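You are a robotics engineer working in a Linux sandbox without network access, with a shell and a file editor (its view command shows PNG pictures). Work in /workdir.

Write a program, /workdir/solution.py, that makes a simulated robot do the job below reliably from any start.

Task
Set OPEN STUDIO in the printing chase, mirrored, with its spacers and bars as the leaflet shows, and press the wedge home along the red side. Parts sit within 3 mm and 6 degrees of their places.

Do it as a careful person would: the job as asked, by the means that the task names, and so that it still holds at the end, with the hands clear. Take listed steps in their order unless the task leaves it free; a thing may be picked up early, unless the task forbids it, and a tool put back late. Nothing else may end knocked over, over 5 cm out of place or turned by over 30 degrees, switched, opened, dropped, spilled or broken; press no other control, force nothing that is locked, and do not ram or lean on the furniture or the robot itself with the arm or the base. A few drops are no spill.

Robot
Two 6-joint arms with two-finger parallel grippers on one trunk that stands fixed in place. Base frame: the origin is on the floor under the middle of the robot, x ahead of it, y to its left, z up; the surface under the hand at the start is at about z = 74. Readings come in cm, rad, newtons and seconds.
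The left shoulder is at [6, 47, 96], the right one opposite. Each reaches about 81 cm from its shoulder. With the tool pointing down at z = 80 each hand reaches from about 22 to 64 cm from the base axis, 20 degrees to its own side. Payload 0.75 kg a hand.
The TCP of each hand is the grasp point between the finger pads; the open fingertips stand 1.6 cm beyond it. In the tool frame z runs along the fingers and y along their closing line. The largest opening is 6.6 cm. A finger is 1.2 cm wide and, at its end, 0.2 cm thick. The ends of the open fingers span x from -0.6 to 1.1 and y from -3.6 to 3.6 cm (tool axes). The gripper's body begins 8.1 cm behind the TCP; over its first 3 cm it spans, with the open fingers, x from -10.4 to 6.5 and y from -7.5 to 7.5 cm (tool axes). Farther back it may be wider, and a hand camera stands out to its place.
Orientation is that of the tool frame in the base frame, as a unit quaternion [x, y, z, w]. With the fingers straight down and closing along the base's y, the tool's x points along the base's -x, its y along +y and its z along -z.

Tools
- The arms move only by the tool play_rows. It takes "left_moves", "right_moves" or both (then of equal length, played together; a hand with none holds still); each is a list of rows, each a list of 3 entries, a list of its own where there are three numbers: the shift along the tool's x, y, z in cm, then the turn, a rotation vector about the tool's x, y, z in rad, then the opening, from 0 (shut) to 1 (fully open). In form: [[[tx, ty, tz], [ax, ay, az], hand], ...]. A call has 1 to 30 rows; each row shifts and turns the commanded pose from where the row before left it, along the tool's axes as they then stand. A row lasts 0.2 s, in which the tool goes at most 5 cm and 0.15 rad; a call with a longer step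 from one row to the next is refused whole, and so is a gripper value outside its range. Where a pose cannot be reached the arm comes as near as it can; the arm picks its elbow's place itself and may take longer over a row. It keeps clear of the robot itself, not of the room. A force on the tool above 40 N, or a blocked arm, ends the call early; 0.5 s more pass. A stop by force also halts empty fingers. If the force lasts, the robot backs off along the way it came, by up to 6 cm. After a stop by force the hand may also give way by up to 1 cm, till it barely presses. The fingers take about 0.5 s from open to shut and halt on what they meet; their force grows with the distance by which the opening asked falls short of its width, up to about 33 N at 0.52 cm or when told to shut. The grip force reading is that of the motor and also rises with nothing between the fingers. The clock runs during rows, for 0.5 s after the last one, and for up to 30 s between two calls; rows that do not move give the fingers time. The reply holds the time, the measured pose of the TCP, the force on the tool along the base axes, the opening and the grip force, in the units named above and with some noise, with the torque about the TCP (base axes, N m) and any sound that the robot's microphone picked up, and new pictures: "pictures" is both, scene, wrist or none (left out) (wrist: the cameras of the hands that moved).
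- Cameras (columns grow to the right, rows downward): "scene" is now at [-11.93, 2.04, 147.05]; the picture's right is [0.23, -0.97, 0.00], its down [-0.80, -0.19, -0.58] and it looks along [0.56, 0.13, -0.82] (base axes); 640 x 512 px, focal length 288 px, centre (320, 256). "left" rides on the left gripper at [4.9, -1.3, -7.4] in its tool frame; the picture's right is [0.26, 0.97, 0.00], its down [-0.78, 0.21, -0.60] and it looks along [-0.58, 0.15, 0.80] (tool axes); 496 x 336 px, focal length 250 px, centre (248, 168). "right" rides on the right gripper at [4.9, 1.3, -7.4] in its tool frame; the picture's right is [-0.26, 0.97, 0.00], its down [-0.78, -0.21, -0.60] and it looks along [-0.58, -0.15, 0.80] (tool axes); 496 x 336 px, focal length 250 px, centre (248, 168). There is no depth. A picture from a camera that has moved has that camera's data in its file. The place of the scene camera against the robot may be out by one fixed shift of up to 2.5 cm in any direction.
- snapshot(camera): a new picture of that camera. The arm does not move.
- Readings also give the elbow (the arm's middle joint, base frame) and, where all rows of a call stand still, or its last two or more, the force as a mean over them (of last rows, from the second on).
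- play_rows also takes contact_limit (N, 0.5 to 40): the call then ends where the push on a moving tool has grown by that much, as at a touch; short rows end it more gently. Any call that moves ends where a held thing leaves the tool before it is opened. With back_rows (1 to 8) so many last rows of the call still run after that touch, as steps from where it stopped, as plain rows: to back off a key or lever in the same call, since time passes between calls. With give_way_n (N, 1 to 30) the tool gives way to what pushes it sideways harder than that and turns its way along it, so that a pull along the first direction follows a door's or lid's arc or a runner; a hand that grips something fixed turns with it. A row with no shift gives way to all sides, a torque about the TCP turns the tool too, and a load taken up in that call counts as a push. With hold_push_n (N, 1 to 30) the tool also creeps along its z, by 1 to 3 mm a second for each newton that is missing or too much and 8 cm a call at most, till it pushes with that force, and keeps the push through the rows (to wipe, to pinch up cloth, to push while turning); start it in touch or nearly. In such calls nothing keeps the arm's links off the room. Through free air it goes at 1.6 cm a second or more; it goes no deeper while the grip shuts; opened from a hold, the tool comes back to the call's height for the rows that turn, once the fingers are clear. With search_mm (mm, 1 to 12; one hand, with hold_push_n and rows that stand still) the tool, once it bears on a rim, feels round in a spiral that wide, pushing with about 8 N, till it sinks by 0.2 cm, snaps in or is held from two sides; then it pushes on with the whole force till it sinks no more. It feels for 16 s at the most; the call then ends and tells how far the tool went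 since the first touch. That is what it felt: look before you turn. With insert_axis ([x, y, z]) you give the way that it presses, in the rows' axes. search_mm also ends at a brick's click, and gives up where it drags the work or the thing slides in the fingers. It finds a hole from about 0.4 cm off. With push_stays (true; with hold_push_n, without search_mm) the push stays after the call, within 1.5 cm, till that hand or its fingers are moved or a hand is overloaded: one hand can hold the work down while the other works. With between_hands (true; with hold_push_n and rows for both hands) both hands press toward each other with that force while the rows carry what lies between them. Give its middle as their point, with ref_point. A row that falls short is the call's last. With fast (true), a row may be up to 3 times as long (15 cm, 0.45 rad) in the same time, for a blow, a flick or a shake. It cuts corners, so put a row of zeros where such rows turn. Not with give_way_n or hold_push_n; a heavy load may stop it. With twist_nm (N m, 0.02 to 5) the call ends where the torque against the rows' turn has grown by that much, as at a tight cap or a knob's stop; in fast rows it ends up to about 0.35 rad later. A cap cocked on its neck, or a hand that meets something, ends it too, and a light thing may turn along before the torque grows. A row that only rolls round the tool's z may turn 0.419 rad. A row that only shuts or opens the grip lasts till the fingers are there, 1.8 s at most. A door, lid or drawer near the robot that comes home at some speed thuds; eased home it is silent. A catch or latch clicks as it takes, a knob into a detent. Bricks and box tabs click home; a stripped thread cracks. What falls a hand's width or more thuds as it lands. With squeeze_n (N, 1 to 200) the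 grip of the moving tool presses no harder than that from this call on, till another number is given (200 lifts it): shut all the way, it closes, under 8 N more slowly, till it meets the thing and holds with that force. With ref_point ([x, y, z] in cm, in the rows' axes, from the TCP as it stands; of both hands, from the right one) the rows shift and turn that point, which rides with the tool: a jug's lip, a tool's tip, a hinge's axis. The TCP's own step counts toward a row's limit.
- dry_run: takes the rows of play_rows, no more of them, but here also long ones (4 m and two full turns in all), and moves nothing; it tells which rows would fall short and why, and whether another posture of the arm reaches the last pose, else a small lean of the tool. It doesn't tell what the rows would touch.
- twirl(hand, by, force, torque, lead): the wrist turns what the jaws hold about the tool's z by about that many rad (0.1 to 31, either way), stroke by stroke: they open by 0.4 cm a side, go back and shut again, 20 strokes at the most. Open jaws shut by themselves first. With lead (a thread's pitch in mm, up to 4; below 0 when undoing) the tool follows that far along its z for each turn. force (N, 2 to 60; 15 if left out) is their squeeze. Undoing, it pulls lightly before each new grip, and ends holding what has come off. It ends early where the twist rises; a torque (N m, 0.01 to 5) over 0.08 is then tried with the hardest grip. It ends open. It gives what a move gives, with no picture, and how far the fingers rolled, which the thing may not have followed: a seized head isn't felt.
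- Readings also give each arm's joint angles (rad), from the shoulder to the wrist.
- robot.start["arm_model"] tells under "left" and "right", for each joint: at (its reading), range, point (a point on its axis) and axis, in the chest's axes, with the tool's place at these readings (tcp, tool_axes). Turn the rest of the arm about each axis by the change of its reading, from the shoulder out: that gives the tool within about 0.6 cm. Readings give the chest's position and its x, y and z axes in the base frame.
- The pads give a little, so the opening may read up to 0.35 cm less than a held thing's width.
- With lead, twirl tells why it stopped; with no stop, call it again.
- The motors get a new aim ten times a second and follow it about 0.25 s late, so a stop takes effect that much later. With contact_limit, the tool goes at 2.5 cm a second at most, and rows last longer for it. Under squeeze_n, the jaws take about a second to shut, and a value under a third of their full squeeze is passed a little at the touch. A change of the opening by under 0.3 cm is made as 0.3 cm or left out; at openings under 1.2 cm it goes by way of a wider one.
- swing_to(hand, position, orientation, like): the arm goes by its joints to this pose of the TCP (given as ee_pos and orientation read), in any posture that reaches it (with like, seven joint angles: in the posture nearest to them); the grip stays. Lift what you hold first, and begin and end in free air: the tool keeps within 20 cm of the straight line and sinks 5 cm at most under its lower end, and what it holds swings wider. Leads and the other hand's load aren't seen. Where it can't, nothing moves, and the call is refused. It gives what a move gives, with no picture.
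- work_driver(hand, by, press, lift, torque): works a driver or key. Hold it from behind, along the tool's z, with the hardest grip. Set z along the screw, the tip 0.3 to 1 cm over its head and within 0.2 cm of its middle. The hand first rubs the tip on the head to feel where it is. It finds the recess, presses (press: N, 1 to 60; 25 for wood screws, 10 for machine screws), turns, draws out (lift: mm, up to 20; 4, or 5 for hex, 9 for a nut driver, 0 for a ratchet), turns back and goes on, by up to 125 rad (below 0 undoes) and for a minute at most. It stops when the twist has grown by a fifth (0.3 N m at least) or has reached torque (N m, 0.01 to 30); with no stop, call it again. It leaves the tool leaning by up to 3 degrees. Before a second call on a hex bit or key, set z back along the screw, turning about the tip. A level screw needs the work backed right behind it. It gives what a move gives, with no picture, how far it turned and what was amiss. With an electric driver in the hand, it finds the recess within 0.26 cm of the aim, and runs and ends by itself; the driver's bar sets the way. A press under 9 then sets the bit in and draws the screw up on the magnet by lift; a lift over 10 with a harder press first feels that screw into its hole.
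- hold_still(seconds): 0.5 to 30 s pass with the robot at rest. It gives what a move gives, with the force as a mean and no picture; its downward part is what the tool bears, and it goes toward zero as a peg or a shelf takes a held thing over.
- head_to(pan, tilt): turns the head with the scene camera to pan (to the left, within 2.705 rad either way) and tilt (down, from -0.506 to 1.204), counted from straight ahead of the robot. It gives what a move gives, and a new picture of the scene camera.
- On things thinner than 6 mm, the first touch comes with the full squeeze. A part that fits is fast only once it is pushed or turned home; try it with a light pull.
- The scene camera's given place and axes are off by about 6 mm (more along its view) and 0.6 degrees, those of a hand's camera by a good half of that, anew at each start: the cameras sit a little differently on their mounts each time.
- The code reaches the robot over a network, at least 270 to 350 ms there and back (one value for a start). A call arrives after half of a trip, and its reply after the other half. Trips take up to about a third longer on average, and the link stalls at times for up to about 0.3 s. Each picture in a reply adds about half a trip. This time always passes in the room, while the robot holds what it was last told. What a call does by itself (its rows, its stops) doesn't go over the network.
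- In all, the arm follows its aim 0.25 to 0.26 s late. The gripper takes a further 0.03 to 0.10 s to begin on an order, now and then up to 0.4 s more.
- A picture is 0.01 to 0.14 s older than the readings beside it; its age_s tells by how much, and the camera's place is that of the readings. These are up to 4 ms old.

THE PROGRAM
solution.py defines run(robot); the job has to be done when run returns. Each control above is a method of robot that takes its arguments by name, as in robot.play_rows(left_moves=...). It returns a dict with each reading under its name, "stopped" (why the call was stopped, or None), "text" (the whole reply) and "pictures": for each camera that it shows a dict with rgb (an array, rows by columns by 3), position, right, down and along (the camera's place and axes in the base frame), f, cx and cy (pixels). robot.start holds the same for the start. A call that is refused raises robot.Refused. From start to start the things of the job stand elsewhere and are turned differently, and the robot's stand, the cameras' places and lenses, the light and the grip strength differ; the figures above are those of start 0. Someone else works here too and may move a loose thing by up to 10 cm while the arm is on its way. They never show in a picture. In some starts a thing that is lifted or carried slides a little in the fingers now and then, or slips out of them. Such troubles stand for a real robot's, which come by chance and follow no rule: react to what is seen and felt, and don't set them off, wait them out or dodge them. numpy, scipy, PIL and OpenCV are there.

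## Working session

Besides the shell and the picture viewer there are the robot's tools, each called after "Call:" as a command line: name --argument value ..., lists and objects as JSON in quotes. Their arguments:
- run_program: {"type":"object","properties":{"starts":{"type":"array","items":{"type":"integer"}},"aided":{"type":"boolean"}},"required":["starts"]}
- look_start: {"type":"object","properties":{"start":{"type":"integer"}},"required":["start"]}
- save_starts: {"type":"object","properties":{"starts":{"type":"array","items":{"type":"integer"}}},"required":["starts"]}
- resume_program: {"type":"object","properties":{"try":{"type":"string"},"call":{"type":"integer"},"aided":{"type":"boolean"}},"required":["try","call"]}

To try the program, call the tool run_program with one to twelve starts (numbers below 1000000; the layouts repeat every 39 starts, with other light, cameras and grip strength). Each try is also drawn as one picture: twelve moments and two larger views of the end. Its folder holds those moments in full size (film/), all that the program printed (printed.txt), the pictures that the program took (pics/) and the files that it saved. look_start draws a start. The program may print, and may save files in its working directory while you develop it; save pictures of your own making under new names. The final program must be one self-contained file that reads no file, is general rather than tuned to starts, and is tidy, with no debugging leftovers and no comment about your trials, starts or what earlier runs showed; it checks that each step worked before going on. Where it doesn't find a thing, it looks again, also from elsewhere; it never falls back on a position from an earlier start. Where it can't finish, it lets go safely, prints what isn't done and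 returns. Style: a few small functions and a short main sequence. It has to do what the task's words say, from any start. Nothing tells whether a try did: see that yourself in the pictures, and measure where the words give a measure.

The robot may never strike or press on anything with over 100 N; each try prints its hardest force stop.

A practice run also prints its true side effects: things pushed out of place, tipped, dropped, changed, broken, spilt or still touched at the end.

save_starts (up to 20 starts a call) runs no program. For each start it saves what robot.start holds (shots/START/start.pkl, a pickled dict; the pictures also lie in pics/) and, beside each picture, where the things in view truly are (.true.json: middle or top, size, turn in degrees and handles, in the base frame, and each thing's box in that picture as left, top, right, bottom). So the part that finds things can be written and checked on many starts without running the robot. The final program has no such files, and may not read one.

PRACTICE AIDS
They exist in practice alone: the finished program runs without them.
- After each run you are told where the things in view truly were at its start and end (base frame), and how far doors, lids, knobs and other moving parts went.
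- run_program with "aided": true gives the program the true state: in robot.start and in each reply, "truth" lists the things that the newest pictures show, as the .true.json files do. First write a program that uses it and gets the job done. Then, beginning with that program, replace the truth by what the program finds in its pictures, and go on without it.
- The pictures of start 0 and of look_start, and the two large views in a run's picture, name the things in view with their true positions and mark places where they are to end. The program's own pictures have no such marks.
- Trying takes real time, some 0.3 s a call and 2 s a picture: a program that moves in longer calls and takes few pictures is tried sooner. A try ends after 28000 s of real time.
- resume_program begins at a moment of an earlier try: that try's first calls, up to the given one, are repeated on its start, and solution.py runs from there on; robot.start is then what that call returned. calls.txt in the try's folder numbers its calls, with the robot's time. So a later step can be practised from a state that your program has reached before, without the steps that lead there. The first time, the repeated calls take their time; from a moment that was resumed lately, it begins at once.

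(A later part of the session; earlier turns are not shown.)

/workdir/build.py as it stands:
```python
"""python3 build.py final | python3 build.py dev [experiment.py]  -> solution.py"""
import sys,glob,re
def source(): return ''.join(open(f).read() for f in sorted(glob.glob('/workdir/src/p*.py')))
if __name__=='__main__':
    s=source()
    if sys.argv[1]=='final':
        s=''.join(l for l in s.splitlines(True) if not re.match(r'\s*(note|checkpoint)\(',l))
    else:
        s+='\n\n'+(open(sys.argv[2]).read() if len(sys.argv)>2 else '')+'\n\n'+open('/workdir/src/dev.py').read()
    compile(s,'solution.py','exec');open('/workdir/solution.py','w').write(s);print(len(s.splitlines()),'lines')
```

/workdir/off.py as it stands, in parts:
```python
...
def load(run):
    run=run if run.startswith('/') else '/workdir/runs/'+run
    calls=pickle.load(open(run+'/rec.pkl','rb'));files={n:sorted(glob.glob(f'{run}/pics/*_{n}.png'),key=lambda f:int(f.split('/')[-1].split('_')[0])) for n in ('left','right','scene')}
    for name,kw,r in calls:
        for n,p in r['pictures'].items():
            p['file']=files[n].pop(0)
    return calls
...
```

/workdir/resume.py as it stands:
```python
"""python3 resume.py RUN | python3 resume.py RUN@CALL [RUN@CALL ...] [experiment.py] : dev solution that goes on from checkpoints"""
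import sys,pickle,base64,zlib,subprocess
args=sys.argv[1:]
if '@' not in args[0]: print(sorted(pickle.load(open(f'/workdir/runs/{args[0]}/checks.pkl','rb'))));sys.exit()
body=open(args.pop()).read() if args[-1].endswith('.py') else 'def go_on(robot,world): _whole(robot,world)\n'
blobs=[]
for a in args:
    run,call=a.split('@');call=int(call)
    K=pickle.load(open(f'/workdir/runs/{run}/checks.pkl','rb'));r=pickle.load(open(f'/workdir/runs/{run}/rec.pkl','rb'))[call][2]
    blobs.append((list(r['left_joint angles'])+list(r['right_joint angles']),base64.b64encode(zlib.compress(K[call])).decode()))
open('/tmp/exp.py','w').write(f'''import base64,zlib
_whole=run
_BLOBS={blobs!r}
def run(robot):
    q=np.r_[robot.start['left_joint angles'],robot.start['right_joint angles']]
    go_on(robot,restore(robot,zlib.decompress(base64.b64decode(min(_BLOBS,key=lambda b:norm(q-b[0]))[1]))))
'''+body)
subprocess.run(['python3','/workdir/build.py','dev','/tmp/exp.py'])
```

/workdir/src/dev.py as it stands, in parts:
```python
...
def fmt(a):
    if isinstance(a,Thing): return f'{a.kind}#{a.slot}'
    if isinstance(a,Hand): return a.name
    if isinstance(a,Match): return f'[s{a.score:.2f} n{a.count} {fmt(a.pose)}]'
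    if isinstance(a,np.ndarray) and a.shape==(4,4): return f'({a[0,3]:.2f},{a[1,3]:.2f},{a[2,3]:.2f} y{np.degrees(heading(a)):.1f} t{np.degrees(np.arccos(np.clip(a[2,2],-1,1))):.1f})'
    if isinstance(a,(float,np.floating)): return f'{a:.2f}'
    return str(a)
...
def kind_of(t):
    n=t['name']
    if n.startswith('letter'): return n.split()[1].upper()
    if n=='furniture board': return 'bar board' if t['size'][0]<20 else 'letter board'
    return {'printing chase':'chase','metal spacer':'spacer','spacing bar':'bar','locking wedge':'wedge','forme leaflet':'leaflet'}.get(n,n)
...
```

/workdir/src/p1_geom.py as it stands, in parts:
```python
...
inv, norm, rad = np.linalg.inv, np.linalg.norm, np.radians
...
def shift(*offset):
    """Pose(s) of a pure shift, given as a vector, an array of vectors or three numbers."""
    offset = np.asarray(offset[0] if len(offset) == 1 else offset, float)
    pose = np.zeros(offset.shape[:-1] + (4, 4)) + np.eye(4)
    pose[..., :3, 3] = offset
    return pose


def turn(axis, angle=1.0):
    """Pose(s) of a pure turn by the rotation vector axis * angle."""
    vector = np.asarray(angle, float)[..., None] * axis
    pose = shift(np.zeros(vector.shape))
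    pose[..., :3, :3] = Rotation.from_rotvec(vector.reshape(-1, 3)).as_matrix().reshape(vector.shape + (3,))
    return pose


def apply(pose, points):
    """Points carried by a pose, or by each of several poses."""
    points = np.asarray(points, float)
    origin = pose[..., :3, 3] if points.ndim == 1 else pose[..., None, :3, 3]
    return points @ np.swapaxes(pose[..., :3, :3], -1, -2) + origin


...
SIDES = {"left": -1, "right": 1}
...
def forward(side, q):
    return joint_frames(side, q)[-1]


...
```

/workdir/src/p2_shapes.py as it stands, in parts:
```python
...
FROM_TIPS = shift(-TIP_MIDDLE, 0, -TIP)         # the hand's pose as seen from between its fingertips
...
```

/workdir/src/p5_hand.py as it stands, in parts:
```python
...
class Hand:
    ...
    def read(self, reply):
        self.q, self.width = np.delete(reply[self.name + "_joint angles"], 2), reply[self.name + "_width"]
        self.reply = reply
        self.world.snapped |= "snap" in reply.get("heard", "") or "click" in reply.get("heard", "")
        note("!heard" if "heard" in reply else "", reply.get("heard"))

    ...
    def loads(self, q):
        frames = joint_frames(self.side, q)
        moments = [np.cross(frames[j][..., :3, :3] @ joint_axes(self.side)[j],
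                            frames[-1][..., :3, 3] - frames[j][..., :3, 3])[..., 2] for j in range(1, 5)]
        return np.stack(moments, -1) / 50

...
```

```bash
cd /workdir && ls runs/030_start7; for s in 7; do grep -E '!|eased' runs/030_start$s/log.txt | grep -v earlier | sed -n 1,60p | cut -c1-170 | grep -E 'spacer'; done; echo; for s in 9 11 13 14 4 5 8; do echo start $s; awk '/take I#/{p=1} p&&/take|pushed|eased|!examine|!set|load|settled/{print} /!set I/{if(p)exit}' runs/030_start$s/log.txt | tail -9 | cut -c1-170; done
```

```text
calls.txt
checks.pkl
film
film.png
log.txt
pics
printed.txt
rec.pkl
snaps.pkl
solution.py
 105 !gauge spacer#17 1.74 1.80
 135 !examine spacer#17 0.96 0.84 [ 0.16  0.04  0.26 -0.   -0.16  0.  ]
 135 !set spacer#17 right 2.86 [-0.53 -0.17  0.04 -0.   -0.    0.03] True true(-0.5,-0.0,0.0 y2 t0) ch[36.1, 9.6]-89
 254 !gauge spacer#16 1.74 1.80
 256 !stage spacer#16 (47.18,-18.21,75.65 y82.7 t0.0) right 0.70 (30.90,-4.02,74.95 y-97.3 t0.0)
 306 !examine spacer#16 0.53 0.83 [ 0.4  -0.05  0.69  0.02 -0.35  0.01]
 306 !set spacer#16 left 1.35 [-0.04  0.01  0.7   0.35  0.02 -0.02] True true(-0.1,0.2,0.7 y-90 t90) ch[36.1, 9.6]-89
 332 !examine spacer#16 0.90 0.80 [-0.04  0.05  0.16  0.   -0.02  0.  ]
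 332 !set spacer#16 left 1.25 [-0.11 -0.33  0.04 -0.   -0.   -0.01] True true(-0.1,-0.3,0.1 y89 t90) ch[36.2, 9.6]-89

start 9
 475 take I#8 3.40 3.28 (0.31,0.08,1.92 y-0.1 t165.0)
 479 load I#8 [s0.90 n76 (37.88,7.17,77.57 y-90.5 t7.1)] [-0.46 -0.01  0.36 -0.   -0.13 -0.01]
 481 load I#8 [s0.90 n75 (38.06,6.76,78.03 y-90.5 t0.5)] [-0.09 -0.    0.18 -0.    0.01  0.  ]
 483 settled 0.07
 485 settled 0.09
 486 pushed (-3.56,-0.92,0.62 y-0.2 t0.8) [-12.7, 14.4, 8.0]
 487 eased (-3.59,-1.02,0.52 y-0.7 t0.9) [-2.2, 2.8, 7.1]
 493 !examine I#8 0.49 0.59 [-0.05 -0.45  0.45  0.53  0.   -0.02]
 493 !set I#8 left 2.30 [-0.1  -0.05  0.05  0.   -0.   -0.  ] False true(-1.9,-0.2,-0.5 y-88 t90) ch[39.6, 3.3]-91
start 11
 473 take I#10 3.40 3.28 (0.48,-0.05,1.85 y-179.9 t172.5)
 476 load I#10 [s0.87 n86 (38.63,7.28,78.24 y89.3 t0.7)] [ 0.03 -0.01  0.03  0.01 -0.01  0.01]
 482 settled 0.19
 484 settled 0.07
 485 pushed (-3.42,-0.97,1.30 y179.8 t0.5) [-9.5, 10.7, 4.5]
 486 eased (-3.49,-0.97,1.14 y179.8 t0.5) [2.2, -2.8, 3.3]
 492 !examine I#10 0.45 0.56 [-0.02 -0.44  0.3   0.51  0.01 -0.01]
 492 !set I#10 left 3.36 [ 0.34 -0.07  0.3  -0.01  0.51 -0.01] False true(-1.8,-0.2,-0.5 y-3 t90) ch[39.5, 3.4]-90
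start 13
 387 take I#3 3.40 3.28 (0.31,-0.02,1.86 y-179.7 t158.0)
 390 load I#3 [s0.93 n80 (35.01,7.10,78.06 y89.7 t2.0)] [-0.04  0.01  0.14  0.01 -0.03 -0.  ]
 391 settled 0.09
 393 settled 0.05
 394 pushed (-3.44,-1.00,1.09 y179.9 t0.9) [-10.0, 12.2, 6.5]
 395 eased (-3.48,-0.99,1.07 y179.6 t0.8) [1.2, -0.5, 7.0]
 401 !examine I#3 0.43 0.57 [-0.05 -0.55  0.38  0.43  0.01 -0.01]
 401 !set I#3 left 2.82 [ 0.45 -0.1   0.37 -0.01  0.43 -0.01] False true(-1.7,-0.3,-0.5 y-2 t90) ch[36.3, 3.6]-90
start 14
 533 take I#3 3.40 3.28 (0.40,-0.05,2.03 y-0.2 t164.5)
 537 load I#3 [s0.91 n83 (35.36,-3.49,77.83 y-90.7 t4.9)] [-0.23 -0.02  0.32  0.   -0.09 -0.01]
 539 load I#3 [s0.92 n82 (35.06,-3.64,78.33 y-91.1 t0.6)] [-0.02 -0.01  0.06  0.    0.    0.  ]
 545 settled 0.08
 548 settled 0.07
 549 pushed (-3.54,-0.93,0.62 y-0.3 t1.0) [-9.4, 16.1, 7.3]
 550 eased (-3.48,-0.95,0.69 y-0.8 t0.9) [-0.4, 1.9, 6.8]
 557 !examine I#3 0.47 0.56 [-0.07 -0.41  0.29  0.51  0.01 -0.01]
 557 !set I#3 left 3.71 [-0.1  -0.05  0.05 -0.    0.   -0.  ] False true(-1.8,-0.3,-0.5 y-5 t90) ch[36.2, -6.2]-90
start 4
 438 take I#12 3.40 3.28 (0.12,0.07,1.90 y179.9 t179.7)
 441 load I#12 [s0.88 n61 (34.93,7.66,78.02 y-89.6 t0.6)] [-0.05  0.03 -0.08 -0.01 -0.01 -0.01]
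 445 settled 0.05
 447 settled 0.08
 448 pushed (-3.37,-0.92,1.13 y-0.1 t0.8) [-7.0, 9.4, 4.1]
 449 eased (-3.37,-0.92,1.13 y-0.1 t0.8) [1.2, 0.5, 5.6]
 455 !examine I#12 0.78 0.78 [ 0.03 -0.    0.11 -0.   -0.02  0.  ]
 455 !set I#12 left 1.95 [-0.18 -0.16  0.07  0.   -0.   -0.  ] True true(-0.1,-0.2,0.1 y0 t0) ch[35.5, 3.7]-89
start 5
 415 take I#6 3.40 3.29 (0.14,-0.06,1.78 y-179.8 t179.8)
 419 load I#6 [s0.95 n62 (35.12,7.71,78.18 y-89.7 t0.5)] [ 0.02  0.01  0.04  0.01 -0.   -0.  ]
 425 settled 0.19
 426 settled 0.10
 427 pushed (-3.30,-0.98,1.17 y-0.2 t0.8) [-8.5, 10.8, 4.9]
 428 eased (-3.33,-0.94,1.17 y-0.1 t0.8) [-0.3, 0.2, 4.1]
 434 !examine I#6 0.81 0.81 [ 0.03  0.03  0.09 -0.    0.    0.  ]
 434 !set I#6 left 1.95 [-0.16 -0.2   0.07  0.    0.   -0.  ] True true(-0.1,-0.2,0.1 y-1 t0) ch[35.4, 3.6]-90
start 8
 581 take I#9 3.40 3.28 (0.08,0.06,1.92 y179.8 t157.1)
 584 load I#9 [s0.95 n72 (35.66,-2.36,78.29 y85.5 t1.2)] [-0.19  0.02  0.1  -0.01 -0.03 -0.  ]
 589 settled 0.04
 591 settled 0.10
 592 pushed (-3.46,-0.95,0.96 y179.8 t0.7) [-8.5, 11.5, 6.0]
 593 eased (-3.46,-0.98,0.97 y179.7 t0.8) [0.0, 0.6, 3.1]
 599 !examine I#9 0.84 0.85 [-0.01 -0.03  0.09 -0.06  0.02 -0.  ]
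 599 !set I#9 left 2.40 [-0.17 -0.21  0.06 -0.   -0.   -0.  ] True true(-0.1,-0.2,0.1 y0 t0) ch[36.6, -6.1]-94
```

```bash
cd /workdir && sed -n 1,181p src/p2_shapes.py
```

```text
# ---------------------------------------------------------------- shapes of the things

TABLE, MAT_HEIGHT = 74.0, 0.8
INNER, FLOOR, RIM = np.array([6.95, 5.95]), -0.45, 0.8      # the chase's well, from its middle
LETTER_WIDTH = dict(O=2.7, P=2.4, E=2.1, N=2.8, S=2.2, T=2.3, U=2.5, D=2.6, I=1.3, A=2.9, R=3.0)
FACE, SHOULDER = 1.15, 0.93                                 # heights over a letter's middle
LIT = ("steel", "wood", "brown")                            # colours of things known by their bright top
PIXEL = 0.16                                                # of a glyph's bitmap
UPRIGHT, HALF_TURN = np.eye(4), turn(Z, np.pi)


def rectangle(x, y):
    return [(-x, -y), (x, -y), (x, y), (-x, y)]


def glyph_loops(letter):
    """Outline (anticlockwise) and hole of a mirrored glyph, seen from above."""
    a, b, c, t = LETTER_WIDTH[letter] / 2 - 0.08, 1.57, 0.41, 0.63
    i, j, h = a - t, b - t, t / 2
    bowl = [(i, -0.44), (i, -b), (a, -b), (a, b), (c - a, b), (-a, b - c), (-a, c - 0.44), (c - a, -0.44)]
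    half = {
        "O": [(c - a, -b), (a - c, -b), (a, c - b), (a, b - c)],
        "N": [(-a, -b), (0.75 - a, -b), (i, 0.56), (i, -b), (a, -b)],
        "I": [(-a, -b), (a, -b), (a, -1.12), (h, -1.12), (h, 1.12), (a, 1.12)],
        "S": [(h - a, -b), (a - h, -b), (a, h - b), (a, -t), (i, -t), (i, -j), (-i, -j), (-i, -h), (a - h, -h),
              (a, 0), (a, b - h)]}
    whole = {
        "P": bowl,
        "R": bowl + [(-0.87, -0.44), (-a, -b), (0.7 - a, -b), (-0.16, -0.44)],
        "D": [(0.57 - a, -b), (a, -b), (a, b), (0.57 - a, b), (-a, 1), (-a, -1)],
        "E": [(-a, -b), (a, -b), (a, b), (-a, b), (-a, j), (i, j), (i, h), (-0.57, h), (-0.57, -h), (i, -h),
              (i, -j), (-a, -j)],
        "T": [(-h, -b), (h, -b), (h, j), (a, j), (a, b), (-a, b), (-a, j), (-h, j)],
        "U": [(c - a, -b), (a - c, -b), (a, c - b), (a, b), (i, b), (i, -j), (-i, -j), (-i, b), (-a, b),
              (-a, c - b)],
        "A": [(-a, -b), (-i, -b), (-i, -0.69), (i, -0.69), (i, -b), (a, -b), (a, j), (i, b), (-i, b), (-a, j)]}
    outline = whole.get(letter) or half[letter] + [(-x, -y) for x, y in half[letter]]
    low = dict(O=-j, D=-j, P=0.19, R=0.19, A=-0.06).get(letter)
    return [outline] + ([] if low is None else [[(-i, low), (-i, j), (i, j), (i, low)]])


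def loop_edges(outline, z, tone=0):
    """Edges as (start, end, normal of the face on their left, of the other face, tone).

    The tone is +1 or -1 where the left is stronger or weaker in the shape's colour than what lies behind.
    """
    return [((*a, z), (*b, z), Z, -Z, tone) for a, b in zip(outline, outline[1:] + outline[:1])]


def prism_edges(outline, low, high, tone=1):
    edges, ends = [], np.array(outline, float)
    sides = np.cross(np.c_[np.roll(ends, -1, 0) - ends, np.zeros(len(ends))], Z)
    for k, (a, side) in enumerate(zip(ends, sides)):
        b, side, before = ends[(k + 1) % len(ends)], side / norm(side), sides[k - 1] / norm(sides[k - 1])
        for start, end, left, right in (((*a, high), (*b, high), Z, side), ((*a, low), (*b, low), side, -Z),
                                        ((*a, high), (*a, low), side, before)):
            edges += [(start, end, left, right, tone), (end, start, right, left, tone)]
    return edges


class Shape:
    """A rigid model: edges to look for, solid boxes, a colour, and the turns that leave it as it is."""

    def __init__(self, size, colour, edges=None, boxes=None, alike=(UPRIGHT, HALF_TURN), glyph=None):
        self.half, self.colour, self.alike, self.glyph = np.array(size) / 2, colour, np.array(alike), glyph
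        edges = edges or prism_edges(rectangle(*self.half[:2]), -self.half[2], self.half[2])
        self.start, self.end, self.left, self.right, self.tone = (np.array(a, float) for a in zip(*edges))
        self.boxes = np.array(boxes or [(-self.half, self.half)], float)
        self.corners = grid(*[(-1, 1)] * 3) * self.half
        self.radius = norm(self.half)

    def colour_at(self, pose):
        """A letter that has fallen over shows its brown body instead of its face."""
        return "brown" if self.glyph is not None and pose[2, 2] < 0.7 else self.colour

    def height(self, pose):
        """How far the thing reaches above and below its middle."""
        return np.abs(pose[..., 2, :3]) @ self.half


def letter_shape(letter):
    a, loops = LETTER_WIDTH[letter] / 2, glyph_loops(letter)
    edges = prism_edges(rectangle(a, 1.7), -FACE, SHOULDER, -1) + sum((loop_edges(l, FACE, 1) for l in loops), [])
    boxes = [((-a, -1.7, -FACE), (a, 1.7, SHOULDER)), ((0.08 - a, -1.57, 0), (a - 0.08, 1.57, FACE))]
    size = np.array([int(2 * a / PIXEL), 21])
    bitmap = np.zeros(size[::-1] * 8, np.uint8)
    cv2.fillPoly(bitmap, [np.int32(np.round((np.array(l) / PIXEL + size / 2) * 8 - 0.5)) for l in loops], 255)
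    glyph = cv2.GaussianBlur(cv2.resize(np.float32(bitmap), size, interpolation=cv2.INTER_AREA), (0, 0), 0.5)
    alike = (UPRIGHT, HALF_TURN) if letter in "OINS" else (UPRIGHT,)
    return Shape((2 * a, 3.4, 2.3), "light", edges, boxes, alike, glyph)


def wedge_shape():
    profile = [(-0.5, -1.35), (0.5, -1.35), (0.7, -0.7), (0.7, 1.35), (-0.7, 1.35), (-0.7, -0.7)]
    edges = [(*np.roll(edge[:4], 1, 1), 1) for edge in prism_edges(profile, -6.8, 6.8)]
    boxes = [((-6.8, -0.5, -1.35), (6.8, 0.5, 1.35)), ((-6.8, -0.7, -0.7), (6.8, 0.7, 1.35))]
    return Shape((13.6, 1.4, 2.7), "red", edges, boxes)


def chase_shape():
    """A floor and four walls, chamfered inside; the red wall is at -y."""
    (a, b), (c, d), chamfer = INNER + 1.2, INNER, 0.2
    lip, foot = loop_edges(rectangle(c, d)[::-1], RIM - chamfer), loop_edges(rectangle(c, d), FLOOR)
    red = [(*lip[2][:3], Y, 1), (lip[2][1], lip[2][0], Y, Z, 0), (*foot[0][:4], -1)]
    edges = prism_edges(rectangle(a, b), -RIM, RIM) + lip[:2] + lip[3:] + foot[1:] + red
    boxes = [((-a, -b, -RIM), (a, b, FLOOR))]
    for c, d, top in ((c, d, RIM - chamfer), (c + chamfer, d + chamfer, RIM)):
        boxes += [((-a, -b, -RIM), (-c, b, top)), ((c, -b, -RIM), (a, b, top)),
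                  ((-a, -b, -RIM), (a, -d, top)), ((-a, d, -RIM), (a, b, top))]
    return Shape((2 * a, 2 * b, 2 * RIM), "frame", edges, boxes, (UPRIGHT,))


def leaflet_shape():
    """The leaning sheet with its stand, as a flight of thin boxes."""
    low, high = (-5.6, -14.8), (1.8, 14.8)
    corners = [(-21, *low), (21, *low), (21, *high), (-21, *high)]
    front = np.cross(X, np.subtract(corners[2], corners[1]))
    edges = [(a, b, front, -front, 1) for a, b in zip(corners, corners[1:] + corners[:1])]
    steps = np.linspace(low, high, 9)
    boxes = [((-21, a[0], a[1]), (21, b[0] + 0.4, b[1])) for a, b in zip(steps, steps[1:])]
    return Shape((42, 11.5, 29.6), "paper", edges, boxes + [((-18, -2, -14.8), (18, 5.75, 8))], (UPRIGHT,))


def rolls(axis, count):
    return [flip @ turn(axis, 2 * np.pi * k / count) for k in range(count) for flip in (UPRIGHT, HALF_TURN)]


SHAPES = {letter: letter_shape(letter) for letter in LETTER_WIDTH} | {
    "spacer": Shape((1.8, 3.4, 1.7), "steel", alike=rolls(Y, 2)),
    "bar": Shape((13.6, 1.7, 1.7), "wood", alike=rolls(X, 4)),
    "wedge": wedge_shape(),
    "chase": chase_shape(),
    "letter board": Shape((22, 15, MAT_HEIGHT), "grey"),
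    "bar board": Shape((17, 15, MAT_HEIGHT), "grey"),
    "leaflet": leaflet_shape()}


# ---------------------------------------------------------------- shape of the hand

OPENING, TIP, TIP_MIDDLE = 6.6, 1.585, 0.35     # widest gap; z of the fingertips and x of their middle
FROM_TIPS = shift(-TIP_MIDDLE, 0, -TIP)         # the hand's pose as seen from between its fingertips


def finger_section(rise):
    """Corners of a finger's cross-section at a height over its tip; y counts from its inner face."""
    inner, outer = 0.092 * rise, 0.21 + 0.428 * min(rise, 6)
    back, front = -0.14 - 0.344 * rise, 0.84 + 0.204 * rise
    return [(x, y, TIP - rise) for x in (back, front) for y in (inner, outer)]


def both_fingers(points, width):
    points = np.array(points, float) + Y * width / 2
    return points, points * (1, -1, 1)


def fingertip_shape():
    """The outline that the open fingertips show to their own camera."""
    (back, _, front, outer), (back_up, _, _, outer_up) = finger_section(0), finger_section(3)
    left, right = both_fingers([back_up, back, back, front, outer, outer_up], OPENING)
    ends = np.r_[left[::-1], right].reshape(-1, 2, 3)
    return Shape((2, 8, 4), "light", [(a, b, -Z, Z, -1) for a, b in ends], [(Z * 9, Z * 10)])


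@functools.lru_cache(64)
def hand_balls(width):
    """Balls (x, y, z, radius) that fill the hand: fingers, rails, bracket, camera and wrist."""
    corners = np.array([finger_section(rise) for rise in (0, 0.4, 0.8, 1.3, 2, 2.8, 3.7, 4.7, 6, 7.5, 9)])
    finger = np.r_[corners.reshape(-1, 3), (corners[:, :2] + corners[:, 2:]).reshape(-1, 3) / 2]
    fingers = np.vstack(both_fingers(finger, width))
    body = [(grid((-2.4, 0.4), np.linspace(-6.2, 6.2, 7), (-9.5, -11.5)), 1.8),
            (grid((-8.6, -6.6, -4.6), (-0.8, 0.8), (-9.7, -12)), 2.1),
            (grid((3, 5), (-1.8, 0, 1.8), (-9.2, -11.5)), 2.0),
            (grid((0,), (0,), (-14, -17, -20)), 4.5)]
    return np.vstack([np.c_[points, np.full(len(points), size)] for points, size in [(fingers, 0)] + body])


FINGERTIPS = fingertip_shape()
HAND_CORNERS = np.r_[grid((-2.4, 0.4), (-6.2, 6.2), (-9.5,)), grid((-8.6, 5), (-1.5, 1.5), (-9.4,))]
HAND = Shape((1, 1, 1), "dark", boxes=[(ball[:3] - ball[3] - 0.8, ball[:3] + ball[3] + 0.8) for ball in hand_balls(3)])
```

```bash
cd /workdir && cat > an45.py <<'EOF'
import pickle,sys,re,numpy as np
from off import *
for run in sys.argv[1:]:
    log=open(f'runs/{run}/log.txt').read().splitlines()
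    R=pickle.load(open(f'runs/{run}/rec.pkl','rb'))
    for n,l in enumerate(log):
        if '!set I' in l:
            name=l.split()[3];k=[int(x.split()[0]) for x in log[:n] if ' eased ' in x][-1];side=SIDES[name]
            print(run,l[:150]);q=np.delete(R[k][2][name+'_joint angles'],2);P0=forward(side,q)@inv(FROM_TIPS)
            print('  tool z',P0[:3,2],'tool x',P0[:3,0])
            for j in range(k-2,k+4):
                r=R[j][2];P=forward(side,np.delete(r[name+'_joint angles'],2))@inv(FROM_TIPS);d=P[:3,3]-P0[:3,3]
                print('   ',j,'right,far,up',np.array([-d[1],d[0],d[2]]),r[name+'_width'],r[name+'_finger_force'],r[name+'_wrist_force'],len(R[j][1].get(name+'_moves',[])))
EOF
python3 an45.py 030_start9 030_start11 030_start13 030_start14 030_start4 030_start8 | cut -c1-150
```

```text
030_start9  493 !set I#8 left 2.30 [-0.1  -0.05  0.05  0.   -0.   -0.  ] False true(-1.9,-0.2,-0.5 y-88 t90) ch[39.6, 3.3]-91
  tool z [ 0.03 -0.37 -0.93] tool x [-0.08 -0.93  0.36]
    485 right,far,up [-0.2  -0.28  0.35] 3.28 29.9 [-1.4, 1.1, -0.4] 2
    486 right,far,up [0.05 0.09 0.11] 3.28 29.8 [-12.7, 14.4, 8.0] 4
    487 right,far,up [-0.  0.  0.] 3.28 30.0 [-2.2, 2.8, 7.1] 2
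    488 right,far,up [0.04 0.1  0.02] 4.0 0.1 [-2.0, 1.6, 3.4] 2
    489 right,far,up [0.37 0.03 3.65] 4.0 0.0 [-0.5, 0.6, -3.9] 4
    490 right,far,up [0.66 0.11 6.45] 6.59 0.0 [0.7, 0.5, -4.1] 4
030_start9  566 !set I#8 left 1.95 [-0.08 -0.12  0.07  0.    0.   -0.  ] True true(-0.1,-0.1,0.1 y0 t0) ch[39.6, 3.3]-91
  tool z [ 0.04  0.01 -1.  ] tool x [0.07 1.   0.01]
    558 right,far,up [-0.53 -0.29  0.33] 3.28 29.7 [-2.4, 3.2, -0.2] 2
    559 right,far,up [0.02 0.01 0.05] 3.28 30.2 [-10.1, 11.9, 6.0] 4
    560 right,far,up [-0.  0.  0.] 3.28 29.8 [0.7, -1.3, 5.3] 2
    561 right,far,up [0.15 0.02 0.05] 3.96 0.1 [2.7, -3.2, 5.9] 2
    562 right,far,up [0.31 0.07 3.58] 4.0 0.0 [-0.1, -0.8, -3.4] 4
    563 right,far,up [0.43 0.12 6.14] 6.59 0.1 [1.7, -0.2, -4.2] 4
030_start11  492 !set I#10 left 3.36 [ 0.34 -0.07  0.3  -0.01  0.51 -0.01] False true(-1.8,-0.2,-0.5 y-3 t90) ch[39.5, 3.4]-90
  tool z [-0.03 -0.14 -0.99] tool x [ 0.01 -0.99  0.14]
    484 right,far,up [-0.55 -0.32  0.47] 3.28 33.7 [-1.8, 0.8, 1.6] 2
    485 right,far,up [ 0.07 -0.    0.16] 3.28 33.2 [-9.5, 10.7, 4.5] 5
    486 right,far,up [-0.  0.  0.] 3.28 32.7 [2.2, -2.8, 3.3] 3
    487 right,far,up [ 0.   -0.02 -0.01] 4.0 0.0 [-1.8, 1.9, 0.2] 2
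    488 right,far,up [-0.03 -0.08  3.51] 4.0 0.0 [-1.3, 0.8, -3.7] 4
    489 right,far,up [-0.22 -0.13  5.96] 6.59 0.1 [0.4, -0.1, -3.6] 4
030_start11  562 !set I#10 left 1.95 [-0.13 -0.17  0.07  0.   -0.    0.01] True true(-0.1,-0.2,0.1 y1 t0) ch[39.5, 3.4]-90
  tool z [-0.02 -0.01 -1.  ] tool x [-0.    1.   -0.01]
    554 right,far,up [-0.43 -0.31  0.11] 3.28 32.8 [3.2, -2.4, -1.1] 2
    555 right,far,up [-0.06 -0.05 -0.1 ] 3.28 33.0 [-10.0, 11.3, 4.2] 4
    556 right,far,up [-0.  0.  0.] 3.28 32.8 [4.1, -2.6, 7.7] 2
    557 right,far,up [ 0.06  0.05 -0.05] 4.0 0.1 [2.9, -3.5, 0.9] 2
    558 right,far,up [0.09 0.1  3.39] 4.0 0.0 [-0.1, -0.1, -4.0] 4
    559 right,far,up [0.05 0.16 5.86] 6.59 0.0 [0.6, -0.2, -3.6] 4
030_start13  401 !set I#3 left 2.82 [ 0.45 -0.1   0.37 -0.01  0.43 -0.01] False true(-1.7,-0.3,-0.5 y-2 t90) ch[36.3, 3.6]-90
  tool z [-0.   -0.4  -0.91] tool x [-0.01 -0.91  0.4 ]
    393 right,far,up [-0.57 -0.3   0.29] 3.28 32.9 [1.2, -1.2, -0.7] 2
    394 right,far,up [ 0.04 -0.01  0.02] 3.28 33.3 [-10.0, 12.2, 6.5] 4
    395 right,far,up [-0.  0.  0.] 3.28 33.0 [1.2, -0.5, 7.0] 2
    396 right,far,up [-0.01 -0.04  0.11] 3.98 0.0 [-1.8, 1.0, -0.1] 2
    397 right,far,up [ 0.13 -0.1   3.83] 3.98 0.0 [-0.6, 0.9, -3.5] 5
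    398 right,far,up [ 0.17 -0.12  6.42] 6.58 0.1 [-1.1, 1.1, -5.0] 4
030_start13  461 !set I#3 left 1.95 [-0.18 -0.16  0.06 -0.    0.   -0.01] True true(-0.2,-0.2,0.1 y0 t0) ch[36.3, 3.6]-90
  tool z [-0.   -0.02 -1.  ] tool x [ 0.01  1.   -0.02]
    453 right,far,up [-0.55 -0.28  0.26] 3.28 33.7 [1.1, -0.9, 2.0] 5
    454 right,far,up [-0.03  0.   -0.  ] 3.28 33.2 [-8.6, 11.6, 4.5] 4
    455 right,far,up [-0.  0.  0.] 3.28 32.7 [3.2, -2.7, 5.4] 2
    456 right,far,up [-0.01 -0.01 -0.  ] 3.98 0.1 [0.0, -0.8, 0.3] 2
    457 right,far,up [ 0.   -0.02  3.54] 3.98 0.0 [0.0, 0.2, -3.0] 4
    458 right,far,up [ 0.01 -0.02  6.15] 6.58 0.2 [0.0, -1.2, -2.7] 4
030_start14  557 !set I#3 left 3.71 [-0.1  -0.05  0.05 -0.    0.   -0.  ] False true(-1.8,-0.3,-0.5 y-5 t90) ch[36.2, -6.2]-90
  tool z [-0.03 -0.33 -0.94] tool x [-0.05 -0.94  0.33]
    548 right,far,up [-0.47 -0.44  0.23] 3.28 33.1 [-0.8, 0.4, -1.2] 2
    549 right,far,up [-0.06  0.02 -0.07] 3.28 33.2 [-9.4, 16.1, 7.3] 5
    550 right,far,up [-0.  0.  0.] 3.28 33.2 [-0.4, 1.9, 6.8] 2
    551 right,far,up [ 0.09 -0.07  0.01] 4.0 0.4 [0.7, 0.6, 2.9] 2
    552 right,far,up [ 0.24 -0.08  3.64] 3.97 0.0 [1.0, -1.2, -3.0] 4
    553 right,far,up [ 0.36 -0.07  6.26] 6.58 0.0 [0.2, 1.0, -3.0] 4
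030_start4  455 !set I#12 left 1.95 [-0.18 -0.16  0.07  0.   -0.   -0.  ] True true(-0.1,-0.2,0.1 y0 t0) ch[35.5, 3.7]-89
  tool z [-0.03  0.07 -1.  ] tool x [-0.05  1.    0.07]
    447 right,far,up [-0.43 -0.4   0.15] 3.28 33.2 [-0.7, -0.1, -0.7] 2
    448 right,far,up [-0.  0.  0.] 3.28 32.7 [-7.0, 9.4, 4.1] 4
    449 right,far,up [-0.  0.  0.] 3.28 32.5 [1.2, 0.5, 5.6] 2
    450 right,far,up [ 0.04 -0.05 -0.  ] 3.98 0.6 [0.5, 0.7, 4.6] 2
    451 right,far,up [-0.06 -0.16  3.3 ] 3.98 0.0 [0.4, 0.8, -4.2] 4
    452 right,far,up [-0.14 -0.4   5.61] 6.58 0.0 [0.6, 0.4, -4.1] 4
030_start8  599 !set I#9 left 2.40 [-0.17 -0.21  0.06 -0.   -0.   -0.  ] True true(-0.1,-0.2,0.1 y0 t0) ch[36.6, -6.1]-94
  tool z [-0.05 -0.39 -0.92] tool x [-0.09 -0.92  0.39]
    591 right,far,up [-0.52 -0.37  0.21] 3.28 32.8 [-1.7, 1.7, -0.2] 2
    592 right,far,up [ 0.    0.03 -0.02] 3.28 32.8 [-8.5, 11.5, 6.0] 4
    593 right,far,up [-0.  0.  0.] 3.28 33.3 [0.0, 0.6, 3.1] 3
    594 right,far,up [-0. -0.  0.] 3.98 0.1 [-0.8, 0.8, 0.0] 2
    595 right,far,up [ 0.06 -0.01  3.58] 3.98 0.1 [-1.3, 0.7, -3.6] 4
    596 right,far,up [ 0.09 -0.04  6.03] 6.58 0.2 [-0.8, 0.3, -4.5] 4
```

```bash
cd /workdir && awk '$1>=250 && $1<=332' runs/030_start7/log.txt | grep -E 'spacer#16|pushed|eased|settled' | grep -v absorb | cut -c1-150; python3 - <<'EOF'
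import pickle
R=pickle.load(open('/workdir/runs/030_start7/rec.pkl','rb'))
for k in range(250,335):
    r=R[k][2]
    if r['pictures']:
        print(k,[(t['centre'],t['yaw'],t['tilt']) for t in r.get('truth',[]) if 'spacer' in t['name']])
EOF
python3 resume.py 030_start14; python3 resume.py 030_start13
```

```text
 252 settled 0.08
 253 settled 0.09
 254 take spacer#16 1.80 1.74 (0.09,-0.02,1.65 y89.8 t179.6)
 254 !gauge spacer#16 1.74 1.80
 256 !stage spacer#16 (47.18,-18.21,75.65 y82.7 t0.0) right 0.70 (30.90,-4.02,74.95 y-97.3 t0.0)
 258 track spacer#16 [s0.95 n63 (47.01,-18.20,75.55 y81.9 t1.7)] 0.98 1.00
 259 settled 0.09
 262 settled 0.09
 263 take spacer#16 1.80 1.69 (0.43,-0.04,1.90 y90.0 t179.7)
 266 load spacer#16 [s0.85 n60 (30.88,-4.23,78.10 y-96.6 t2.7)] [-0.05 -0.01 -0.06 -0.03 -0.03 -0.01]
 272 track spacer#16 [s0.91 n66 (30.90,-3.96,74.63 y-97.0 t2.7)] 0.96 1.00
 277 track spacer#16 [s0.97 n62 (30.91,-3.96,74.72 y-97.0 t1.7)] 0.98 1.00
 282 settled 0.06
 284 settled 0.09
 285 take spacer#16 3.40 3.28 (0.39,-0.05,1.77 y-0.2 t172.5)
 288 load spacer#16 [s0.99 n58 (40.28,16.07,77.38 y-88.7 t11.8)] [-0.48  0.    0.44  0.   -0.21 -0.  ]
 290 load spacer#16 [s1.00 n57 (40.49,15.88,77.87 y-88.9 t1.9)] [ 0.03 -0.01  0.01  0.01 -0.03  0.  ]
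 294 settled 0.06
 296 settled 0.09
 297 pushed (-5.53,3.93,1.94 y0.3 t0.1) [-4.5, 2.5, 2.3]
 298 pushed (-5.39,4.10,1.74 y-0.1 t1.1) [-5.7, 8.7, 21.5]
 299 pushed (-5.36,4.75,1.82 y0.4 t1.4) [-10.5, 8.2, 20.2]
 300 eased (-5.34,4.70,1.82 y0.5 t1.4) [-2.9, 3.2, 8.6]
 304 track spacer#16 [s0.73 n48 (40.29,15.45,75.21 y-89.6 t0.2)] 0.80 1.00
 306 track spacer#16 [s0.56 n58 (40.67,15.27,75.22 y-92.0 t0.1)] 0.77 1.00
 306 !examine spacer#16 0.53 0.83 [ 0.4  -0.05  0.69  0.02 -0.35  0.01]
 306 !set spacer#16 left 1.35 [-0.04  0.01  0.7   0.35  0.02 -0.02] True true(-0.1,0.2,0.7 y-90 t90) ch[36.1, 9.6]-89
 306 !earlier spacer#16 0 [-0.04  0.01  0.7   0.35  0.02 -0.02]
 308 track spacer#16 [s0.91 n57 (40.86,15.32,75.76 y-89.6 t18.3)] 0.95 1.00
 309 settled 0.08
 310 settled 0.02
 311 take spacer#16 3.40 3.32 (0.40,-0.06,1.79 y-179.8 t172.5)
 314 load spacer#16 [s0.94 n61 (40.33,15.64,77.54 y-89.2 t3.0)] [-0.15  0.05  0.25 -0.05 -0.01 -0.01]
 320 settled 0.16
 322 settled 0.09
 323 pushed (-5.65,3.69,1.74 y-0.1 t0.4) [-5.6, 6.3, 1.1]
 324 pushed (-5.73,3.92,0.96 y0.4 t0.3) [-5.4, 6.5, 8.3]
 325 pushed (-5.77,4.21,0.65 y-0.0 t0.1) [-6.0, 4.0, 3.8]
 326 eased (-5.74,4.11,0.60 y-0.0 t0.1) [0.6, 0.8, 5.3]
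 330 track spacer#16 [s0.92 n54 (40.48,15.39,75.20 y-89.3 t0.1)] 0.96 1.00
 332 track spacer#16 [s0.83 n64 (40.50,15.36,75.21 y-89.5 t0.4)] 0.91 1.00
 332 !examine spacer#16 0.90 0.80 [-0.04  0.05  0.16  0.   -0.02  0.  ]
 332 !set spacer#16 left 1.25 [-0.11 -0.33  0.04 -0.   -0.   -0.01] True true(-0.1,-0.3,0.1 y89 t90) ch[36.2, 9.6]-89
258 [([40.4, 3.7, 75.2], 91.0, 0), ([46.6, -17.9, 75.6], -98.0, 0)]
266 [([40.4, 3.7, 75.2], 91.0, 0), ([30.5, -4.0, 78.1], 83.0, 2)]
272 [([40.4, 3.7, 75.2], 91.0, 0), ([30.4, -3.7, 74.8], 83.0, 0)]
277 [([40.4, 3.7, 75.2], 91.0, 0), ([30.4, -3.7, 74.8], 83.0, 0)]
288 [([40.4, 3.7, 75.2], 91.0, 0), ([39.8, 15.8, 78.1], 91.0, 2)]
290 [([40.4, 3.7, 75.2], 91.0, 0), ([40.0, 15.7, 78.7], 91.0, 13)]
304 [([40.4, 3.7, 75.2], 91.0, 0), ([40.4, 15.5, 75.9], 1.0, 90)]
306 [([40.4, 3.7, 75.2], 91.0, 0), ([40.4, 15.5, 75.9], 1.0, 90)]
308 [([40.4, 3.7, 75.2], 91.0, 0), ([40.4, 15.5, 75.9], 1.0, 90)]
314 [([40.4, 3.7, 75.2], 91.0, 0), ([39.9, 15.8, 78.0], -4.0, 90)]
330 [([40.4, 3.7, 75.2], 91.0, 0), ([40.0, 15.5, 75.3], -180.0, 90)]
332 [([40.4, 3.7, 75.2], 91.0, 0), ([40.0, 15.5, 75.3], -180.0, 90)]
[69, 80, 91, 116, 143, 157, 166, 201, 226, 257, 282, 309, 339, 350, 377, 395, 428, 459, 495, 521, 557, 561, 571, 585, 599, 616, 635, 646, 663, 665, 680, 694, 708, 721, 730, 742, 744, 754, 767, 781, 783, 785, 800]
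[67, 79, 102, 133, 157, 179, 200, 216, 245, 273, 285, 309, 332, 352, 378, 401, 405, 423, 440, 461, 487, 514, 527, 553, 567]
```

```bash
cd /workdir && cat > an46.py <<'EOF'
import pickle,sys,glob,numpy as np
from off import *
rows=[]
for run in sorted(glob.glob('runs/024_*')+glob.glob('runs/030_*')):
    R=pickle.load(open(run+'/rec.pkl','rb'));S=pickle.load(open(run+'/snaps.pkl','rb'))
    for n in S:
        if n['grasp'] is None or n['grasp_before'] is None: continue
        held=[t for t in n['things'] if t[3]]
        T=R[n['call']][2].get('truth') or []
        ch=[t for t in T if kind_of(t)=='chase'];C=[t[2] for t in n['things'] if t[0]=='chase'][0]
        kind=held[0][0];post=n['hand_pose']@n['grasp'];prior=n['hand_pose']@n['grasp_before']
        c=[t for t in T if kind_of(t)==kind]
        if not c or not ch: continue
        t=min(c,key=lambda t:norm(post[:3,3]-t['centre']))
        if norm(post[:2,3]-C[:2,3])>9: continue
        Ct=shift(*ch[0]['centre'])@turn(Z,rad(ch[0]['yaw']));pt=apply(inv(Ct),t['centre'])
        def tilt(P): 
            a=np.degrees(np.arccos(np.clip(P[2,2],-1,1)));return a if kind not in('spacer','bar') else abs((a+45)%90-45)
        tt=t['tilt'] if kind not in('spacer','bar') else abs((t['tilt']+45)%90-45)
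        rows.append((run[5:],n['call'],kind,apply(inv(C),prior[:3,3])-pt,apply(inv(C),post[:3,3])-pt,tilt(prior),tilt(post),tt))
pickle.dump(rows,open('/tmp/loads.pkl','wb'))
for kind in list('OPENSTUDI')+['spacer','bar','wedge']:
    r=[x for x in rows if x[2]==kind]
    f=lambda i:np.sqrt(np.mean([x[i]**2 for x in r],0))
    print(kind,len(r),'prior',f(3),'post',f(4),'mean',np.mean([x[4] for x in r],0),'tilt err prior %.1f post %.1f'%(np.sqrt(np.mean([(x[5]-x[7])**2 for x in r])),np.sqrt(np.mean([(x[6]-x[7])**2 for x in r]))))
for x in rows:
    if norm(x[4])>.45 or abs(x[6]-x[7])>4.5 or norm(x[3])>.6 or abs(x[5]-x[7])>6: print(*[fmt(a) for a in x])
EOF
python3 an46.py
```

```text
Traceback (most recent call last):
  File "/workdir/an46.py", line 11, in <module>
    kind=held[0][0];post=n['hand_pose']@n['grasp'];prior=n['hand_pose']@n['grasp_before']
         ~~~~^^^
IndexError: list index out of range
```

```bash
cd /workdir && export OMP_NUM_THREADS=1; sed -i 's/        T=R\[n/        if not held: continue\n        T=R[n/' an46.py && python3 an46.py
```

```text
O 39 prior [0.08 0.06 0.1 ] post [0.07 0.06 0.06] mean [-0.04 -0.01  0.02] tilt err prior 1.3 post 1.1
P 21 prior [0.1  0.06 0.05] post [0.07 0.06 0.06] mean [-0.05  0.02  0.01] tilt err prior 1.4 post 2.3
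E 20 prior [0.09 0.06 0.07] post [0.08 0.05 0.06] mean [-0.02  0.01  0.04] tilt err prior 2.0 post 2.3
N 20 prior [0.08 0.05 0.19] post [0.08 0.05 0.06] mean [-0.04  0.01  0.01] tilt err prior 0.9 post 1.3
S 23 prior [0.07 0.07 0.09] post [0.07 0.08 0.06] mean [-0.02 -0.05 -0.  ] tilt err prior 2.3 post 2.5
T 23 prior [0.12 0.07 0.13] post [0.08 0.07 0.14] mean [-0.02 -0.03 -0.03] tilt err prior 1.7 post 1.8
U 20 prior [0.06 0.06 0.1 ] post [0.05 0.06 0.06] mean [ 0.   -0.03  0.01] tilt err prior 1.2 post 1.0
D 21 prior [0.06 0.05 0.05] post [0.05 0.05 0.05] mean [-0.02 -0.02  0.  ] tilt err prior 0.9 post 1.0
I 27 prior [0.14 0.06 0.18] post [0.15 0.06 0.26] mean [-0.09 -0.03 -0.13] tilt err prior 2.4 post 2.9
spacer 53 prior [0.14 0.08 0.22] post [0.16 0.08 0.25] mean [-0.02 -0.   -0.19] tilt err prior 4.4 post 4.4
bar 41 prior [0.12 0.06 0.14] post [0.17 0.06 0.13] mean [ 0.06 -0.03 -0.08] tilt err prior 1.3 post 1.5
wedge 19 prior [0.19 0.09 0.15] post [0.21 0.08 0.11] mean [ 0.09 -0.06 -0.05] tilt err prior 1.3 post 1.0
024_start1 97 spacer [ 0.13  0.06 -0.12] [ 0.14  0.03 -0.34] 0.66 1.07 9
024_start1 144 P [ 0.24  0.13 -0.02] [-0.03  0.12 -0.05] 0.18 5.58 0
024_start1 146 P [-0.04  0.1  -0.03] [-0.04  0.09 -0.03] 0.38 0.25 5
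024_start2 258 spacer [0.01 0.07 0.01] [-0.06  0.07 -0.28] 0.66 1.69 8
024_start23 137 spacer [ 0.15  0.04 -0.12] [-0.    0.04 -0.06] 0.51 6.00 7
024_start3 221 N [-0.01  0.07  0.75] [0.02 0.07 0.07] 0.27 3.69 2
024_start3 272 spacer [0.28 0.05 0.17] [ 0.27  0.07 -0.06] 0.56 6.73 0
024_start3 274 spacer [ 0.24  0.06 -0.17] [ 0.24  0.05 -0.21] 0.22 0.70 7
024_start3 501 I [-0.18 -0.04 -0.37] [-0.18 -0.04 -0.44] 0.30 0.47 4
024_start35 585 wedge [ 0.44 -0.12 -0.13] [ 0.45 -0.07 -0.15] 5.15 6.01 6
024_start36 141 P [0.1  0.04 0.03] [-0.07  0.    0.02] 0.27 4.63 0
024_start36 313 bar [ 0.58 -0.13  0.24] [ 0.56 -0.1   0.  ] 4.59 1.19 1
024_start36 417 T [ 0.05 -0.01 -0.02] [-0.23 -0.03 -0.44] 0.25 7.69 2
024_start36 510 I [-0.15 -0.05 -0.09] [-0.37 -0.05  0.25] 0.91 6.95 1
024_start36 512 I [-0.39 -0.06  0.22] [-0.03 -0.06 -0.03] 0.47 2.77 7
024_start6 97 spacer [ 0.07  0.03 -0.09] [0.29 0.06 0.  ] 0.27 13.99 1
024_start6 99 spacer [ 0.26  0.14 -0.01] [ 0.24  0.1  -0.39] 0.17 2.01 14
030_start10 553 bar [-0.35 -0.03 -0.14] [-0.62 -0.06 -0.23] 5.08 6.11 6
030_start12 245 spacer [-0.06 -0.02 -0.33] [-0.08 -0.03 -0.59] 0.29 2.59 5
030_start12 324 S [-0.01 -0.14  0.07] [-0.09 -0.16  0.01] 0.42 5.58 1
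030_start12 326 S [-0.13 -0.09 -0.04] [-0.13 -0.1  -0.04] 0.38 0.40 6
030_start14 100 spacer [ 0.02  0.04 -0.15] [ 0.32  0.07 -0.06] 0.29 10.55 0
030_start14 102 spacer [ 0.17  0.02 -0.14] [ 0.11  0.05 -0.51] 0.10 2.23 11
030_start14 537 I [-0.14  0.05 -0.06] [-0.28  0.06 -0.43] 0.19 5.17 0
030_start14 539 I [-0.2   0.   -0.42] [-0.2   0.01 -0.49] 0.46 0.74 5
030_start16 312 bar [ 0.01 -0.02 -0.23] [ 0.04 -0.03 -0.09] 4.93 5.87 1
030_start16 618 wedge [ 0.43 -0.08  0.16] [ 0.47 -0.05  0.19] 5.35 7.68 10
030_start4 271 spacer [ 0.01  0.05 -0.21] [-0.08  0.06 -0.25] 0.05 7.09 9
030_start7 288 spacer [-0.13 -0.07 -0.21] [-0.55 -0.07 -0.71] 0.40 11.74 2
030_start7 290 spacer [-0.34 -0.08 -0.87] [-0.31 -0.07 -0.86] 0.30 1.96 13
030_start8 303 E [0.19 0.02 0.12] [ 0.12 -0.    0.07] 0.33 1.10 9
030_start9 101 spacer [ 0.09 -0.13 -0.22] [ 0.11 -0.13 -0.24] 0.26 6.62 8
030_start9 357 S [ 0.09 -0.05  0.02] [-0.04 -0.07 -0.09] 0.27 5.67 0
030_start9 359 S [-0.05 -0.01 -0.1 ] [-0.05 -0.02 -0.12] 0.23 0.21 6
030_start9 479 I [ 0.06  0.03 -0.05] [-0.29  0.04 -0.52] 0.28 7.14 0
030_start9 481 I [-0.2   0.04 -0.55] [-0.21  0.04 -0.75] 0.05 0.53 7
```

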